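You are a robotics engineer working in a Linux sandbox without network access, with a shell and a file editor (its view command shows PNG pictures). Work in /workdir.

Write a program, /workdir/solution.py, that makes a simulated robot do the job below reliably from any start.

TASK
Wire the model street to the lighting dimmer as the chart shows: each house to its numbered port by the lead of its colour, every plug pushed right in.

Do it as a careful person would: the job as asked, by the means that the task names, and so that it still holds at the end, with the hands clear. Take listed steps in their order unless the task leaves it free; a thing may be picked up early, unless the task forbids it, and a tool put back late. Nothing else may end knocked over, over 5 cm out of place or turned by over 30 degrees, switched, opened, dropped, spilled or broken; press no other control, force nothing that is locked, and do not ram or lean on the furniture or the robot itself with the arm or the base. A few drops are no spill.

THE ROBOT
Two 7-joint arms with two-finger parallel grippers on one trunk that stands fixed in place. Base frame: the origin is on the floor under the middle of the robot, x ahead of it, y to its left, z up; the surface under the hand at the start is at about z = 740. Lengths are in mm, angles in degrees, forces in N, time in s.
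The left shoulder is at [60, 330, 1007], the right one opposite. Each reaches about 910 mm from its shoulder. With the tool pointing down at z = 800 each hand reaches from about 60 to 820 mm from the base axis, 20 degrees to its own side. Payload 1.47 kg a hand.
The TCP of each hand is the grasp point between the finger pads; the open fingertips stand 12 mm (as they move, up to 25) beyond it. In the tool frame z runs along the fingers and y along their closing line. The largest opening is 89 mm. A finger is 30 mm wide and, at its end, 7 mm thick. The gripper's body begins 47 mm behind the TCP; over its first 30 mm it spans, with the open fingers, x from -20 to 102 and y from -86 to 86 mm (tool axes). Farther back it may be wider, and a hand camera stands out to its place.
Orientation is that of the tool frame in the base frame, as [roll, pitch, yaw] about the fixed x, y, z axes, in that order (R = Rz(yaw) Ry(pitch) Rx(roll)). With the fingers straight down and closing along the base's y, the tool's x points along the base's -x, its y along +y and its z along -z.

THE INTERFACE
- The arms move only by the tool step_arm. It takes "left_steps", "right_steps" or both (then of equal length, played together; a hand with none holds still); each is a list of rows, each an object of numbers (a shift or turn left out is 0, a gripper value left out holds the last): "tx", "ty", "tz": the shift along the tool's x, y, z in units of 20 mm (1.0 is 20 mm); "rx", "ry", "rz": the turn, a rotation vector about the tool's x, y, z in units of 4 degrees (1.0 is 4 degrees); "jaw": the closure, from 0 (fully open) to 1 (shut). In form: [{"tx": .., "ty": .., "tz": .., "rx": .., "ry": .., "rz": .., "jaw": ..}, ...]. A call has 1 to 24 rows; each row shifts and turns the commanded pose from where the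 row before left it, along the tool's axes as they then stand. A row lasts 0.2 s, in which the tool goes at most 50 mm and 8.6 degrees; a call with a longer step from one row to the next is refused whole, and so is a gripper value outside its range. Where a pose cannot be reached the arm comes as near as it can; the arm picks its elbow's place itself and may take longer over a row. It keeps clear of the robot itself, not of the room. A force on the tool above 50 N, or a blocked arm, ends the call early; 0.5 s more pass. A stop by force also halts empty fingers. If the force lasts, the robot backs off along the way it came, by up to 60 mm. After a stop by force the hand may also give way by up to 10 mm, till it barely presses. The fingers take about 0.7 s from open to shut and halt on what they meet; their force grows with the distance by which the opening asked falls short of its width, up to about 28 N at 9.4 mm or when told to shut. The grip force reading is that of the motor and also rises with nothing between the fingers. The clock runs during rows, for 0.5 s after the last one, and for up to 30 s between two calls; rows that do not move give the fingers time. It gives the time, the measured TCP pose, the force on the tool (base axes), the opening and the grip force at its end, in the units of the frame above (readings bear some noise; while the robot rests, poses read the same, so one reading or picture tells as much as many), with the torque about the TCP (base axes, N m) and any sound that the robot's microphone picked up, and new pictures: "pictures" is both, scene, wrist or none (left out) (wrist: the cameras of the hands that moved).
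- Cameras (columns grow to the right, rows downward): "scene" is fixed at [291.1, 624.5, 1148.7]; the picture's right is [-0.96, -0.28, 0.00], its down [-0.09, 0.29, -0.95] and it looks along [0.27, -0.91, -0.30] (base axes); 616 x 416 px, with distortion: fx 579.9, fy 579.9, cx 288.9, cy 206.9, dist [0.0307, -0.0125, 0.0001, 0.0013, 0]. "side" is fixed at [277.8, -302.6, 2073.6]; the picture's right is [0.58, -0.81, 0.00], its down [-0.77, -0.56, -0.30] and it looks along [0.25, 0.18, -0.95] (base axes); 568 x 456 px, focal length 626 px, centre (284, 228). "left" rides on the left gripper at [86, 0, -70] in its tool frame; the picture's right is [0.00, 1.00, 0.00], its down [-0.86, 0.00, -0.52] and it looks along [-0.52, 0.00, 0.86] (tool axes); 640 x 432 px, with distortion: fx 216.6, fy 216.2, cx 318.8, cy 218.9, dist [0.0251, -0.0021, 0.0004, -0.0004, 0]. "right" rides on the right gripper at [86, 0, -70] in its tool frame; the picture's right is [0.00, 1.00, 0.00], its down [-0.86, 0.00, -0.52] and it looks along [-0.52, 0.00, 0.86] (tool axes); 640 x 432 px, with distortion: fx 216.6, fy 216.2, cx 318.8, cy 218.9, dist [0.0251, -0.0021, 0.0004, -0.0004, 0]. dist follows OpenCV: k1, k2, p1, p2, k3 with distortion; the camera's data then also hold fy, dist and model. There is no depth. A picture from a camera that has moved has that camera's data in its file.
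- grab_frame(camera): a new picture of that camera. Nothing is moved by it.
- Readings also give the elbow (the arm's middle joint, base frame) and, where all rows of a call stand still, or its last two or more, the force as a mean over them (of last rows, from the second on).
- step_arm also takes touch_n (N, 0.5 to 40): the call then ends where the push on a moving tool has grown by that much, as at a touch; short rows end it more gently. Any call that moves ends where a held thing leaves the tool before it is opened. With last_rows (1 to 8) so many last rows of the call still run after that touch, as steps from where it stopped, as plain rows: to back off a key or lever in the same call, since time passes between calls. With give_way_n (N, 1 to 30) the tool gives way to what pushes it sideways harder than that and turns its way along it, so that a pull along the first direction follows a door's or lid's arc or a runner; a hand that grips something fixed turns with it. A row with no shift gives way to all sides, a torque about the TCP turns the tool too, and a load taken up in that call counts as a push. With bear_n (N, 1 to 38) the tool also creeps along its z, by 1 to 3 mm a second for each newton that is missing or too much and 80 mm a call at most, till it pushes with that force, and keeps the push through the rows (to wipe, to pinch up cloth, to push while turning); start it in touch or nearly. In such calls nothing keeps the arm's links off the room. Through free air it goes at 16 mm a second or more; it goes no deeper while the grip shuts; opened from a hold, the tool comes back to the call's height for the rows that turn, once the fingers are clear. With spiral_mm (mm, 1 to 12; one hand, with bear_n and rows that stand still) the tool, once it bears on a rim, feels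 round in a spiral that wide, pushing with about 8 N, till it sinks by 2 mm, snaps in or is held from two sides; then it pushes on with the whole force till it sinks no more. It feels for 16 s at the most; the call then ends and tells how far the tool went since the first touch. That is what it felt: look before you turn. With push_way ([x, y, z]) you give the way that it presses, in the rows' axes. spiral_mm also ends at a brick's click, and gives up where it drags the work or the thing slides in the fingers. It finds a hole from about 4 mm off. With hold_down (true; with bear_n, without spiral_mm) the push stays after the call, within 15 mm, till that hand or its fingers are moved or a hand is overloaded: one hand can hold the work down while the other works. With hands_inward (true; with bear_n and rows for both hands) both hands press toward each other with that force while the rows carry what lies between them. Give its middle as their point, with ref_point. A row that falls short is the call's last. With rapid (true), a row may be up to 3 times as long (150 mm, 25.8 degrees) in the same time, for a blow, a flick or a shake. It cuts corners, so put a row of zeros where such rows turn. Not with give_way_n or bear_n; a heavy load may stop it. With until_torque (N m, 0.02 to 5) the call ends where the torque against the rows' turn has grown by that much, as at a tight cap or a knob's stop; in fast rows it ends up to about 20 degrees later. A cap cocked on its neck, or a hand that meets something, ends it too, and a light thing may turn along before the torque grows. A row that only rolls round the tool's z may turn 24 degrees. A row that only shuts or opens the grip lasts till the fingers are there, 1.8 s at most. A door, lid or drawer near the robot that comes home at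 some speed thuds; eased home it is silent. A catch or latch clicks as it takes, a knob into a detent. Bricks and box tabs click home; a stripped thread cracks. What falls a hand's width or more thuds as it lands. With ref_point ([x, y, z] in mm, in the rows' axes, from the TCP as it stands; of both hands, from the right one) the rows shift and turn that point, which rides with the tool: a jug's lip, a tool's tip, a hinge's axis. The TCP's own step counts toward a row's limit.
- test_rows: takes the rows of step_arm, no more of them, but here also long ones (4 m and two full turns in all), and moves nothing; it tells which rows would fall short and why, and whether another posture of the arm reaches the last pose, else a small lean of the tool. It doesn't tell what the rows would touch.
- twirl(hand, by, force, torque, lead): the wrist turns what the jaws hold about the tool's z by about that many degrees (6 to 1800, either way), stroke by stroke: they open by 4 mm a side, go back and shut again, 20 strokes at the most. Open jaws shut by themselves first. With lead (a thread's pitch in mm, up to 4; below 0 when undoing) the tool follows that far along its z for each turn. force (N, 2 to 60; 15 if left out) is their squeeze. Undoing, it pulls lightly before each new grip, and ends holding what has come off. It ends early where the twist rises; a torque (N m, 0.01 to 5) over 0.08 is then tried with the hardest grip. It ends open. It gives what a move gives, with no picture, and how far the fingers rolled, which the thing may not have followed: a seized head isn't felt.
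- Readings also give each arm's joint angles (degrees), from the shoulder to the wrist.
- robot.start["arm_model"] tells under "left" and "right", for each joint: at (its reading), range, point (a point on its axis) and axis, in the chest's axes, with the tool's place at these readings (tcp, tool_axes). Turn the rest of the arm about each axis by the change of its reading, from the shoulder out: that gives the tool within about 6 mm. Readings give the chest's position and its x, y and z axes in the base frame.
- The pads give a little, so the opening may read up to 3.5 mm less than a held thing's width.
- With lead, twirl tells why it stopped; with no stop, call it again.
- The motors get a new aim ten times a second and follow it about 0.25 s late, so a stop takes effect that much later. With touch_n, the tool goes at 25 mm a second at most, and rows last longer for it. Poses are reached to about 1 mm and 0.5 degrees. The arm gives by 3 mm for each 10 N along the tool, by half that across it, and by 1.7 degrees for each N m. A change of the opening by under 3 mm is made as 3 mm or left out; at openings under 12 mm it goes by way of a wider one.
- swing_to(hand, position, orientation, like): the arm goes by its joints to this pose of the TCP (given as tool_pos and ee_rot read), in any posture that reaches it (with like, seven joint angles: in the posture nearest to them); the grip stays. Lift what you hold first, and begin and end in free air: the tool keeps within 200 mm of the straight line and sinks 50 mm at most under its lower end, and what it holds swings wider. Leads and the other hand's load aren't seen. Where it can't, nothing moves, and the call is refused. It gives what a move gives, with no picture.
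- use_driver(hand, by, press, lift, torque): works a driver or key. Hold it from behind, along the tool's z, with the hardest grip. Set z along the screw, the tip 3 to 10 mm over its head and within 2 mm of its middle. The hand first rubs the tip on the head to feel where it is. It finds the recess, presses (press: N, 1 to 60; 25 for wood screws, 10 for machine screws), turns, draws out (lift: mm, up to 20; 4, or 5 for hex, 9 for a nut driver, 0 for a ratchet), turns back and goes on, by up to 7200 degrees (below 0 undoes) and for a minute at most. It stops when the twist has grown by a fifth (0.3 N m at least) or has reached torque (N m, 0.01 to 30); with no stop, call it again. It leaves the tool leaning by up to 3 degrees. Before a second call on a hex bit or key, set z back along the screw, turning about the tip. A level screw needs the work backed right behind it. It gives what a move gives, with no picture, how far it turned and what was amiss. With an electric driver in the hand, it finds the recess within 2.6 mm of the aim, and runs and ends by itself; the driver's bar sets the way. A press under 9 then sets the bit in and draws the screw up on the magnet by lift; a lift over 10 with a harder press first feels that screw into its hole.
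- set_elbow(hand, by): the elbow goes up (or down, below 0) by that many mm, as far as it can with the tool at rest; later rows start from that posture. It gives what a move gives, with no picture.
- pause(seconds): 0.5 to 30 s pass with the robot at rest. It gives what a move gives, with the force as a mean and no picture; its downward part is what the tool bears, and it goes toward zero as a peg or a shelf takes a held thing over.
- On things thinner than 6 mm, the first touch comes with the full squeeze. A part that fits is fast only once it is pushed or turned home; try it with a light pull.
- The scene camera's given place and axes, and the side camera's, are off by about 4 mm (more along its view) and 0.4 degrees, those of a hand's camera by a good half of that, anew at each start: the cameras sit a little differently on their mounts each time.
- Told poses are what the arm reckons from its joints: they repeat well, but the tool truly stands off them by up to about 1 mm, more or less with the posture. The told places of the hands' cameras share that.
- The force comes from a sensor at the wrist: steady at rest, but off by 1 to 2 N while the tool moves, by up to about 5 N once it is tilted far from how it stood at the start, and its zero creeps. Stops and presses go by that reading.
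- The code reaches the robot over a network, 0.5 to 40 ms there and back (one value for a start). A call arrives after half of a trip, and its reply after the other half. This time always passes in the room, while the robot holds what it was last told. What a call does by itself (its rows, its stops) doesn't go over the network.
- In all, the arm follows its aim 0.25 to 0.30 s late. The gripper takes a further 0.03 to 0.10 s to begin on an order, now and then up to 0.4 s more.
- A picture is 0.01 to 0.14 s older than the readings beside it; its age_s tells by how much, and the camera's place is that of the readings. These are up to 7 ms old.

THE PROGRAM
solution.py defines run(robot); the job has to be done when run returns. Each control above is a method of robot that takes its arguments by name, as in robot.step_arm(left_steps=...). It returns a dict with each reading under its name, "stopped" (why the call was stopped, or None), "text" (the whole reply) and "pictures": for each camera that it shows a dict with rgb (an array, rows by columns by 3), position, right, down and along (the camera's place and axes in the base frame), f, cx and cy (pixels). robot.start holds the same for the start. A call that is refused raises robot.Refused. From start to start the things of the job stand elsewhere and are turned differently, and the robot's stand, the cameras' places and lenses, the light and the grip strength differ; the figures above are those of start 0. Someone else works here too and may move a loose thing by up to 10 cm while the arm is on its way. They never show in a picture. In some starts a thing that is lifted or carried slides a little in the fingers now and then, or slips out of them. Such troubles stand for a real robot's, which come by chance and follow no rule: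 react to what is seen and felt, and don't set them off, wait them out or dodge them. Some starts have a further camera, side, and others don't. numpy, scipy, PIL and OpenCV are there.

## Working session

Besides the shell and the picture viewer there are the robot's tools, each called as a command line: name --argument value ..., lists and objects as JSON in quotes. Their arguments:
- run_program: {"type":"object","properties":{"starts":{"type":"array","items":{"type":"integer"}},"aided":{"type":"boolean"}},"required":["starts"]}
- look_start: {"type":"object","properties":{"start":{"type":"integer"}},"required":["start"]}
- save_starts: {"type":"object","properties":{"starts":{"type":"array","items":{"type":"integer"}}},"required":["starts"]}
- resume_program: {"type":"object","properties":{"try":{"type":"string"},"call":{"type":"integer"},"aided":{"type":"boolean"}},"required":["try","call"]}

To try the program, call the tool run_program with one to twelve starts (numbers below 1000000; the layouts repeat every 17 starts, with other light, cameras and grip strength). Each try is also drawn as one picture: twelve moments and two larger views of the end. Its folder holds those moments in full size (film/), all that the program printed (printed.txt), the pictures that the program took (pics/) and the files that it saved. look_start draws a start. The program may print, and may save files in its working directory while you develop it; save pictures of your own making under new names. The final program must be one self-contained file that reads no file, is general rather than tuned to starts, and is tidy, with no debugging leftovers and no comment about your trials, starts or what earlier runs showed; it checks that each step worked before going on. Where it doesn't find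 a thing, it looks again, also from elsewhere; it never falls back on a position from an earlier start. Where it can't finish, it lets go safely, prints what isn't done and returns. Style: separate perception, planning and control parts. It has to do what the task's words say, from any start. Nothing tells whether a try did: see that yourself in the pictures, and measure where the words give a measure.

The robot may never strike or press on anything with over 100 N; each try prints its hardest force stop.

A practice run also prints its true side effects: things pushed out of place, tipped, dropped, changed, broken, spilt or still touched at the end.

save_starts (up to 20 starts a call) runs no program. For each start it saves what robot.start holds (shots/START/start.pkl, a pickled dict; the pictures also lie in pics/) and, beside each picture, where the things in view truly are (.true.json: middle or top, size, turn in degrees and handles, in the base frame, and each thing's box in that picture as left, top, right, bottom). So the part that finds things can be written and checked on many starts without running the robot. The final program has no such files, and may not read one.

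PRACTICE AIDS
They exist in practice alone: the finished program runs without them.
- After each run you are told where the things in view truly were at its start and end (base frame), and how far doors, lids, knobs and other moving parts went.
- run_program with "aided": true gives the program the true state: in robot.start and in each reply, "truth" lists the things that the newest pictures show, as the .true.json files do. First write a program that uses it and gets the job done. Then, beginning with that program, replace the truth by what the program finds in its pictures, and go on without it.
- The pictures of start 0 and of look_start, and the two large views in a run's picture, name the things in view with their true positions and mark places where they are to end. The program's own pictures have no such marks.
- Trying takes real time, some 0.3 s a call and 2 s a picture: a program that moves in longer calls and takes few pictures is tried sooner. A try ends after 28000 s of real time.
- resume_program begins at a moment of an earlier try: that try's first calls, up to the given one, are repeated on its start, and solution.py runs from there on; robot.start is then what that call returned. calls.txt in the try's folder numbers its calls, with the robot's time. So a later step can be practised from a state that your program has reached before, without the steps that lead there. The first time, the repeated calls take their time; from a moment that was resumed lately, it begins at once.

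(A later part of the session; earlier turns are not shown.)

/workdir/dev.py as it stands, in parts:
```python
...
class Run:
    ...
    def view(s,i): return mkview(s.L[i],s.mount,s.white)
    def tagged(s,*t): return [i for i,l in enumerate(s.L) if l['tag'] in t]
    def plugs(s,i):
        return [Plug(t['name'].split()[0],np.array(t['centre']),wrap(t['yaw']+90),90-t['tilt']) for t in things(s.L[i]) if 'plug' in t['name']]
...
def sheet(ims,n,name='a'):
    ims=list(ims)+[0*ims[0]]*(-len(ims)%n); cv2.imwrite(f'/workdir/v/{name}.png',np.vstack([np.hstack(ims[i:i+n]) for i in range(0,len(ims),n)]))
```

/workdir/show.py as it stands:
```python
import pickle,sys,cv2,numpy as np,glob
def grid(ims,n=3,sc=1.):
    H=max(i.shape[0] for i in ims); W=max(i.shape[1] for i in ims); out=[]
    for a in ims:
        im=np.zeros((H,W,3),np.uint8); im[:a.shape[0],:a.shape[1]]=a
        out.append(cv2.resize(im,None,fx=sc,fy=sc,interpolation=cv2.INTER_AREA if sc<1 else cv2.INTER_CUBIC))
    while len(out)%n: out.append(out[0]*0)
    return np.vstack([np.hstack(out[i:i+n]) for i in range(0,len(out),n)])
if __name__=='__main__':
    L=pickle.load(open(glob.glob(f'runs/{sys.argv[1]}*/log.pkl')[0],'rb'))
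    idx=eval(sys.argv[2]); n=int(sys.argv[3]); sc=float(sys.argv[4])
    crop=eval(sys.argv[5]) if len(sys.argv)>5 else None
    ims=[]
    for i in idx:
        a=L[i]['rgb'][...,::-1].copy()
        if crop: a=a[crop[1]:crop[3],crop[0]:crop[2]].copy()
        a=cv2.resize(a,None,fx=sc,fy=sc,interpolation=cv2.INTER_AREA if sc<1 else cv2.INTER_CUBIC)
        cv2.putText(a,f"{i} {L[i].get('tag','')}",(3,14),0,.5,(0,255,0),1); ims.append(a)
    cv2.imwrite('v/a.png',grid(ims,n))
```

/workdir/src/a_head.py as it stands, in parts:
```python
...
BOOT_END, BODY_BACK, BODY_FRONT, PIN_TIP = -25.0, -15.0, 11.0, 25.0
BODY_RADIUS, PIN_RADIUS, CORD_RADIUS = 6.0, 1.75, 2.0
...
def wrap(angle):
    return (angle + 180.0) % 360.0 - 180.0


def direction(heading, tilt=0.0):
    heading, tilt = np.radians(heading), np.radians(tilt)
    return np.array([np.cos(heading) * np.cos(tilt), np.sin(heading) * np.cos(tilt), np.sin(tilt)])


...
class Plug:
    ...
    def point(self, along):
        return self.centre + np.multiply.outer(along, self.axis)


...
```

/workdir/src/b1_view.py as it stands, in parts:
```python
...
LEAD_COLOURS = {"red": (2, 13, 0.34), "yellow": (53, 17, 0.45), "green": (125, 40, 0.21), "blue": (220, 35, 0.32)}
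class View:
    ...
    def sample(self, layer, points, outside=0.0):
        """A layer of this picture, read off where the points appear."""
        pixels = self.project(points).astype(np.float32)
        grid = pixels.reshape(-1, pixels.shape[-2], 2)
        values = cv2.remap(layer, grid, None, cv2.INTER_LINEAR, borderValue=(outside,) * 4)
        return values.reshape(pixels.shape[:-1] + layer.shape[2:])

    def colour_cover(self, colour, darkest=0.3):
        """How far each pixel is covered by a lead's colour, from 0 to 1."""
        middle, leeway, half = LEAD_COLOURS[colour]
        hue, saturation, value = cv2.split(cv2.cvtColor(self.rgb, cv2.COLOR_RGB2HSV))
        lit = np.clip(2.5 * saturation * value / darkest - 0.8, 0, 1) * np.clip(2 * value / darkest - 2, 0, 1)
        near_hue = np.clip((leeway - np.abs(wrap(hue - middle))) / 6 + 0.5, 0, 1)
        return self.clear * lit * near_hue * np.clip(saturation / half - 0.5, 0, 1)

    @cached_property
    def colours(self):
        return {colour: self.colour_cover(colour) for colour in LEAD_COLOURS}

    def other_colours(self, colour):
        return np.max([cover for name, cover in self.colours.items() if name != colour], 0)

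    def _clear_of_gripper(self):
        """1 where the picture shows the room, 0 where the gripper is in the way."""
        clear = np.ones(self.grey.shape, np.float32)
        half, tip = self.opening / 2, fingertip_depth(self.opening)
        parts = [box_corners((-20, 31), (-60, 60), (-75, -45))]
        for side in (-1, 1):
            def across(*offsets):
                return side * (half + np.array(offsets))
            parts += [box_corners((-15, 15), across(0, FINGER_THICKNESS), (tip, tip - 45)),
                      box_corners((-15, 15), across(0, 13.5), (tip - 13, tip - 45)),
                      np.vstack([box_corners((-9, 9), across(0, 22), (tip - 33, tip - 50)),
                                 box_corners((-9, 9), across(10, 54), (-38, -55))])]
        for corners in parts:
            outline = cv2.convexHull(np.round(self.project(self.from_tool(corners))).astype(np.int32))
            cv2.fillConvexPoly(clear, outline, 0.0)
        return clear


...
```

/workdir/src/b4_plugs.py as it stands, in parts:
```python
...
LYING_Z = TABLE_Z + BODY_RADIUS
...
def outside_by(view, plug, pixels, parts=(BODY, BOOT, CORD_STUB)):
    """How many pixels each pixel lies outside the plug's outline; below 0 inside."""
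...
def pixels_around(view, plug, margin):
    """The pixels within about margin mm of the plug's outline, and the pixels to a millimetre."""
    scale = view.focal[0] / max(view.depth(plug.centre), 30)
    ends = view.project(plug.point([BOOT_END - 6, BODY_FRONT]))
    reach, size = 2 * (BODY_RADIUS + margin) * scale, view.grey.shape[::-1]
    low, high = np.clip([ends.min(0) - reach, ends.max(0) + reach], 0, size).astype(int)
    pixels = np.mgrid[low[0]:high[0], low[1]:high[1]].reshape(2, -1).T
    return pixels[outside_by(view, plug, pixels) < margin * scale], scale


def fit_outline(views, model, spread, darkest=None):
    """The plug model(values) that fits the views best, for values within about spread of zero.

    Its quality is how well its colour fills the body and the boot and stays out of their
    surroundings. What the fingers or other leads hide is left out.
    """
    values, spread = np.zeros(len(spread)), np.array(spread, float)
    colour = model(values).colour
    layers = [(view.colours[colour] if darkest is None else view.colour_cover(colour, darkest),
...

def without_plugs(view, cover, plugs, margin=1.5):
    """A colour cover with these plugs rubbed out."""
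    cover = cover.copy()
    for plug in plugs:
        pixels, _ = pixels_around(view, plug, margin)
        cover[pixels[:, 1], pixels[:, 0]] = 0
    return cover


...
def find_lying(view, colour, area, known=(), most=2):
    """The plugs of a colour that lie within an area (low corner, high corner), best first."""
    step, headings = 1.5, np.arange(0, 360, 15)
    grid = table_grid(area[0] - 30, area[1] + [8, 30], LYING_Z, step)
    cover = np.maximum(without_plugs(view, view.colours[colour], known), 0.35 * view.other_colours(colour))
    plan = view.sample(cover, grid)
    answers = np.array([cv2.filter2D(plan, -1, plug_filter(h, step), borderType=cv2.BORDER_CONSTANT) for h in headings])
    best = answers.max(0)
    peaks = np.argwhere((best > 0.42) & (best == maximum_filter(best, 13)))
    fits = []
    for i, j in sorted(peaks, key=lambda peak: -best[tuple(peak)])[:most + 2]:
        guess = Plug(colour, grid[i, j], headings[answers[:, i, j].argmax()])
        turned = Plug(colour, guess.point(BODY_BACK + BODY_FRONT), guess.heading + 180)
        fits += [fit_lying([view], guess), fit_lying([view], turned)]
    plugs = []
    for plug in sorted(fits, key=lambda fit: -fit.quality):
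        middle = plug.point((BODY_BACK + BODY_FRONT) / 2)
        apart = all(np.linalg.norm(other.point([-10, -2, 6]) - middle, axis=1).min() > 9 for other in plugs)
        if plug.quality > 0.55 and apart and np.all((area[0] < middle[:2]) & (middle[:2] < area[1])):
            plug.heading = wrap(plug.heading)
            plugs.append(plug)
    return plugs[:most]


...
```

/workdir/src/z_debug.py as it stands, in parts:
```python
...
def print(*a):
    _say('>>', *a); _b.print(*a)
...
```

View /workdir/v/a.png

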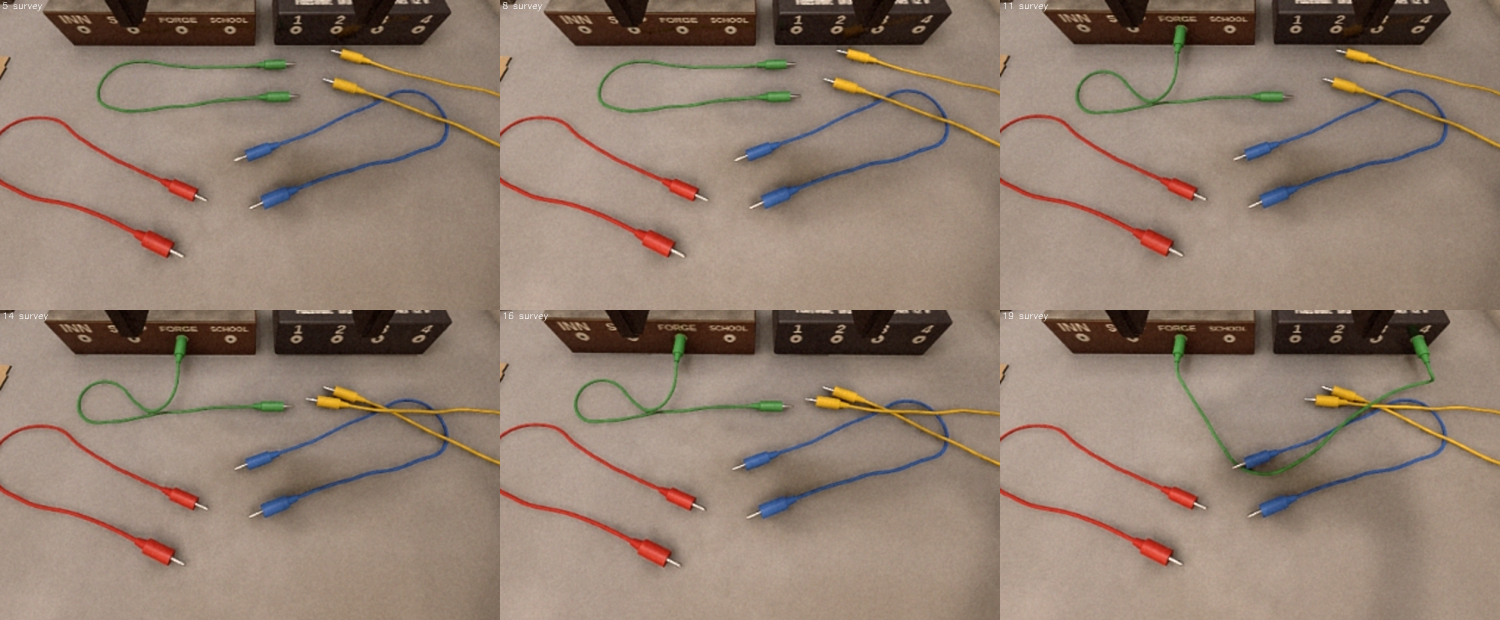

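```bash
cd /workdir && cp -r src src_v013 && python3 - <<'E'
import re
s=open('src/b4_plugs.py').read()
a=s.index('def fit_outline'); b=s.index('def without_plugs')
new='''def fit_outline(view, model, spread, margins):
    """The plug model(values) whose outline fits the view best, for values within about spread of zero.

    Each pass looks at so many mm around the outline. What fingers or other leads hide is left out.
    """
    values, spread = np.zeros(len(spread)), np.array(spread, float)
    colour = model(values).colour
    for margin in margins:
        pixels = pixels_around(view, model(values), margin)
        cover, weight = (layer[pixels[:, 1], pixels[:, 0]] for layer in (view.colours[colour], view.unhidden[colour]))

        def misfit(trial):
            inside = 0.5 - 0.5 * np.tanh(outside_by(view, model(trial), pixels))
            return np.concatenate([weight * (inside - cover), trial / spread])

        values = least_squares(misfit, values, loss="soft_l1", f_scale=0.3, xtol=1e-3, ftol=1e-3, max_nfev=15).x
    plug = model(values)
    plug.quality = likeness(view, plug)
    return plug


def strip(centre, heading, along, across):
    """A level grid of points about a centre, at these distances along and across a heading."""
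    return centre + np.outer(along, direction(heading))[:, None] + np.outer(across, direction(heading + 90))


def likeness(view, plug):
    """About 1 if the colour fills the plug's body and boot and ends before it, as no bunch of cords does."""
    def cover(along, across):
        points = strip(plug.centre, plug.heading, along, across)
        weight = view.sample(view.unhidden[plug.colour], points)
        return ((view.sample(view.colours[plug.colour], points) * weight).sum() + 0.1 * weight.size) / (0.85 * weight.sum() + 0.15 * weight.size + 0.05 * (weight.size - weight.sum()))

    body = sorted(cover(np.arange(8) + back, side * np.arange(1.5, 5, 1)) for back in (-14, -6, 2) for side in (-1, 1))
    boot = cover(np.arange(BOOT_END - 5, BODY_BACK - 4), [-1, 0, 1])
    ahead = view.sample(view.colours[plug.colour], strip(plug.centre, plug.heading, np.arange(17, 32, 2), np.arange(-13, 14)))
    going_on = np.sort(ahead.sum(1))[1] / (4 * CORD_RADIUS)
    return 0.7 * np.mean(body[:3]) + 0.3 * boot - 0.6 * min(going_on, 1)


def fit_lying(view, guess):
    def model(v):
        return Plug(guess.colour, np.array([*guess.centre[:2] + v[:2], LYING_Z]), wrap(guess.heading + v[2]))
    return fit_outline(view, model, (5, 5, 15), margins=(4, 2.5))


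def fit_seated(view, colour, socket):
    """Fit a plug in a socket; also gives the gap between its body and the face."""
    def model(v):
        return Plug(colour, socket.centre - (BODY_FRONT + v[0]) * socket.inward + v[1] * socket.left, socket.heading)
    plug = fit_outline(view, model, (8, 1), margins=(9, 4))
    return plug, (socket.centre - plug.point(BODY_FRONT)) @ socket.inward


'''
s=s[:a]+new+s[b:]
s=s.replace('''    """The pixels within about margin mm of the plug's outline, and the pixels to a millimetre."""''','''    """The pixels within about margin mm of the plug's outline."""''').replace("< margin * scale], scale","< margin * scale]").replace("pixels, _ = pixels_around","pixels = pixels_around").replace("fit_lying([view], guess), fit_lying([view], turned)","fit_lying(view, guess), fit_lying(view, turned)")
open('src/b4_plugs.py','w').write(s)
s=open('src/b1_view.py').read()
s=s.replace('''    def _clear_of_gripper''','''    @cached_property
    def unhidden(self):
        """For each colour, 1 where neither the gripper nor another lead may hide it."""
        return {colour: self.clear * (1 - cv2.dilate(self.other_colours(colour), np.ones((3, 3), np.uint8)))
                for colour in LEAD_COLOURS}

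    def _clear_of_gripper''')
open('src/b1_view.py','w').write(s)
E
python3 - <<'E'
s=open('/workdir/src/b4_plugs.py').read()
old=s[s.index("        return ((view.sample(view.colours[plug.colour], points) * weight)"):s.index("\n\n    body = sorted")]
s=s.replace(old,"        return ((view.sample(view.colours[plug.colour], points) * weight).mean() + 0.1) / (weight.mean() + 0.15) * 1.045")
open('/workdir/src/b4_plugs.py','w').write(s)
E
cat > e11.py <<'E'
from dev import *
import os
rows=[]; miss=[]; false=[]
t0=time.time(); n=0
for d in sorted(glob.glob('runs/01[1-9]_*')+glob.glob('runs/0[2-9]*_*')):
    run,st=d.split('/')[1].split('_start')
    if len(sys.argv)>1 and run not in sys.argv[1:]: continue
    if not os.path.exists(d+'/job.pkl'): continue
    R=Run(run,st)
    for i in R.tagged('survey'):
        if R.L[i]['truth'] is None: continue
        v=R.view(i); T=R.plugs(i); n+=1
        for c in LEAD_COLOURS:
            seated=[p for p in T if p.colour==c and p.centre[2]>765]; loose=[p for p in T if p.colour==c and p.centre[2]<=765]
            if len(seated)==2: continue
            F=find_lying(v,c,R.room.area,seated,3)
            for p in loose:
                m=[f for f in F if np.linalg.norm((f.centre-p.centre)[:2])<9 and abs(wrap(f.heading-p.heading))<20]
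                if m: rows.append((m[0].quality,*(m[0].centre-p.centre)[:2],wrap(m[0].heading-p.heading))); F=[f for f in F if f is not m[0]]
                else: miss.append((run,st,i,c,p.centre,round(p.heading),round(p.tilt)))
            false+=[(run,st,i,c,f.centre,round(f.heading),round(f.quality,2)) for f in F]
rows=np.array(rows); np.set_printoptions(precision=2)
print(n,len(rows),(time.time()-t0)/n); print('q',np.percentile(rows[:,0],[0,1,5,25,50])); print('err',np.percentile(np.abs(rows[:,1:]),[50,95,100],axis=0))
print('MISS',*miss,sep='\n'); print('FALSE',*false,sep='\n')
E
python3 e11.py
```

```text
77 400 1.2910343052504898
q [0.69 0.85 0.91 0.98 0.99]
err [[ 1.06  0.6   0.53]
 [ 3.2   2.34  3.27]
 [ 4.2   3.65 14.42]]
MISS
('013', '0', 22, 'yellow', array([ 606., -251.,  746.]), 66, 0)
('013', '0', 24, 'yellow', array([ 606., -251.,  746.]), 66, 0)
('013', '0', 26, 'yellow', array([ 606., -251.,  746.]), 66, 0)
('013', '0', 29, 'yellow', array([ 606., -251.,  746.]), 66, 0)
('013', '0', 31, 'yellow', array([ 606., -251.,  746.]), 66, 0)
('013', '0', 33, 'yellow', array([ 606., -251.,  746.]), 66, 0)
('013', '0', 35, 'yellow', array([ 606., -251.,  746.]), 66, 0)
('013', '0', 38, 'yellow', array([ 607., -250.,  746.]), 65, 0)
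('013', '0', 38, 'yellow', array([ 598., -230.,  747.]), 84, 2)
('013', '0', 40, 'yellow', array([ 610., -249.,  746.]), 62, 0)
('013', '0', 42, 'yellow', array([ 610., -249.,  746.]), 62, 0)
('013', '0', 42, 'yellow', array([ 599., -228.,  746.]), 78, 0)
('013', '0', 44, 'yellow', array([ 610., -249.,  746.]), 62, 0)
('013', '0', 44, 'yellow', array([ 599., -228.,  746.]), 78, 0)
('013', '10', 26, 'blue', array([ 467., -232.,  746.]), 43, 0)
FALSE
('011', '13', 5, 'red', array([454.84, 202.52, 746.  ]), 140, np.float32(0.76))
('011', '13', 9, 'red', array([457.53, 202.99, 746.  ]), 136, np.float32(0.76))
('011', '13', 13, 'red', array([445.84, 198.9 , 746.  ]), 154, np.float32(0.77))
('011', '13', 17, 'red', array([452.68, 202.25, 746.  ]), 144, np.float32(0.76))
('011', '13', 21, 'red', array([444.52, 198.66, 746.  ]), 157, np.float32(0.78))
('011', '13', 25, 'red', array([444.58, 195.66, 746.  ]), 158, np.float32(0.78))
('013', '0', 16, 'green', array([657.39, -45.14, 746.  ]), -178, np.float32(0.57))
('013', '0', 19, 'blue', array([ 579.3 , -273.41,  746.  ]), -64, np.float32(0.7))
('013', '0', 22, 'blue', array([ 599.68, -282.59,  746.  ]), 122, np.float32(0.75))
('013', '0', 24, 'blue', array([ 600.24, -283.13,  746.  ]), 122, np.float32(0.75))
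('013', '0', 26, 'yellow', array([ 597.77, -249.51,  746.  ]), -74, np.float32(0.89))
('013', '0', 26, 'blue', array([ 599.88, -282.51,  746.  ]), 122, np.float32(0.77))
('013', '0', 29, 'red', array([658.3 ,  86.31, 746.  ]), -175, np.float32(0.61))
('013', '0', 29, 'blue', array([ 599.97, -282.29,  746.  ]), 122, np.float32(0.75))
('013', '0', 31, 'blue', array([ 599.67, -282.51,  746.  ]), 122, np.float32(0.76))
('013', '0', 33, 'yellow', array([ 583.35, -294.16,  746.  ]), 89, np.float32(0.6))
('013', '0', 33, 'blue', array([ 599.68, -281.91,  746.  ]), 122, np.float32(0.77))
('013', '0', 35, 'yellow', array([ 596.84, -249.85,  746.  ]), -73, np.float32(0.92))
('013', '0', 35, 'blue', array([ 599.64, -282.26,  746.  ]), 122, np.float32(0.76))
('013', '0', 38, 'yellow', array([ 600.51, -246.07,  746.  ]), -73, np.float32(0.99))
('013', '0', 40, 'yellow', array([ 604.08, -242.68,  746.  ]), -61, np.float32(0.88))
('013', '0', 42, 'yellow', array([ 598.51, -229.92,  746.  ]), 111, np.float32(0.94))
('013', '0', 44, 'red', array([658.8,  86.6, 746. ]), -174, np.float32(0.57))
('013', '0', 44, 'yellow', array([ 604.73, -242.53,  746.  ]), -61, np.float32(0.9))
('013', '10', 26, 'blue', array([ 455.87, -243.11,  746.  ]), 42, np.float32(0.85))
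('013', '7', 5, 'yellow', array([ 583.56, -489.47,  746.  ]), -2, np.float32(0.61))
('013', '7', 8, 'blue', array([ 573.37, -331.26,  746.  ]), -92, np.float32(0.56))
('013', '7', 16, 'yellow', array([ 567.17, -490.8 ,  746.  ]), -167, np.float32(0.56))
```

```bash
cd /workdir && cat > t.py <<'E'
from dev import *
ims=[]
def rect(v,p):
    g=strip(p.centre,p.heading,np.arange(40,-40,-0.4),np.arange(20,-20,-0.4))
    im=v.sample(v.rgb,g); return np.clip(im[...,::-1]*140,0,255).astype(np.uint8)
for run,st,i in (('011',13,5),('013',0,5),('013',1,5),('013',7,5),('013',10,5),('013',0,38),('013',10,26),('013',7,16),('013',0,22),('013',1,17)):
    R=Run(run,st); v=R.view(i)
    ims+=[rect(v,p) for p in R.plugs(i) if p.centre[2]<760]
sheet(ims,15)
E
python3 t.py
```

```text
(no output)
```

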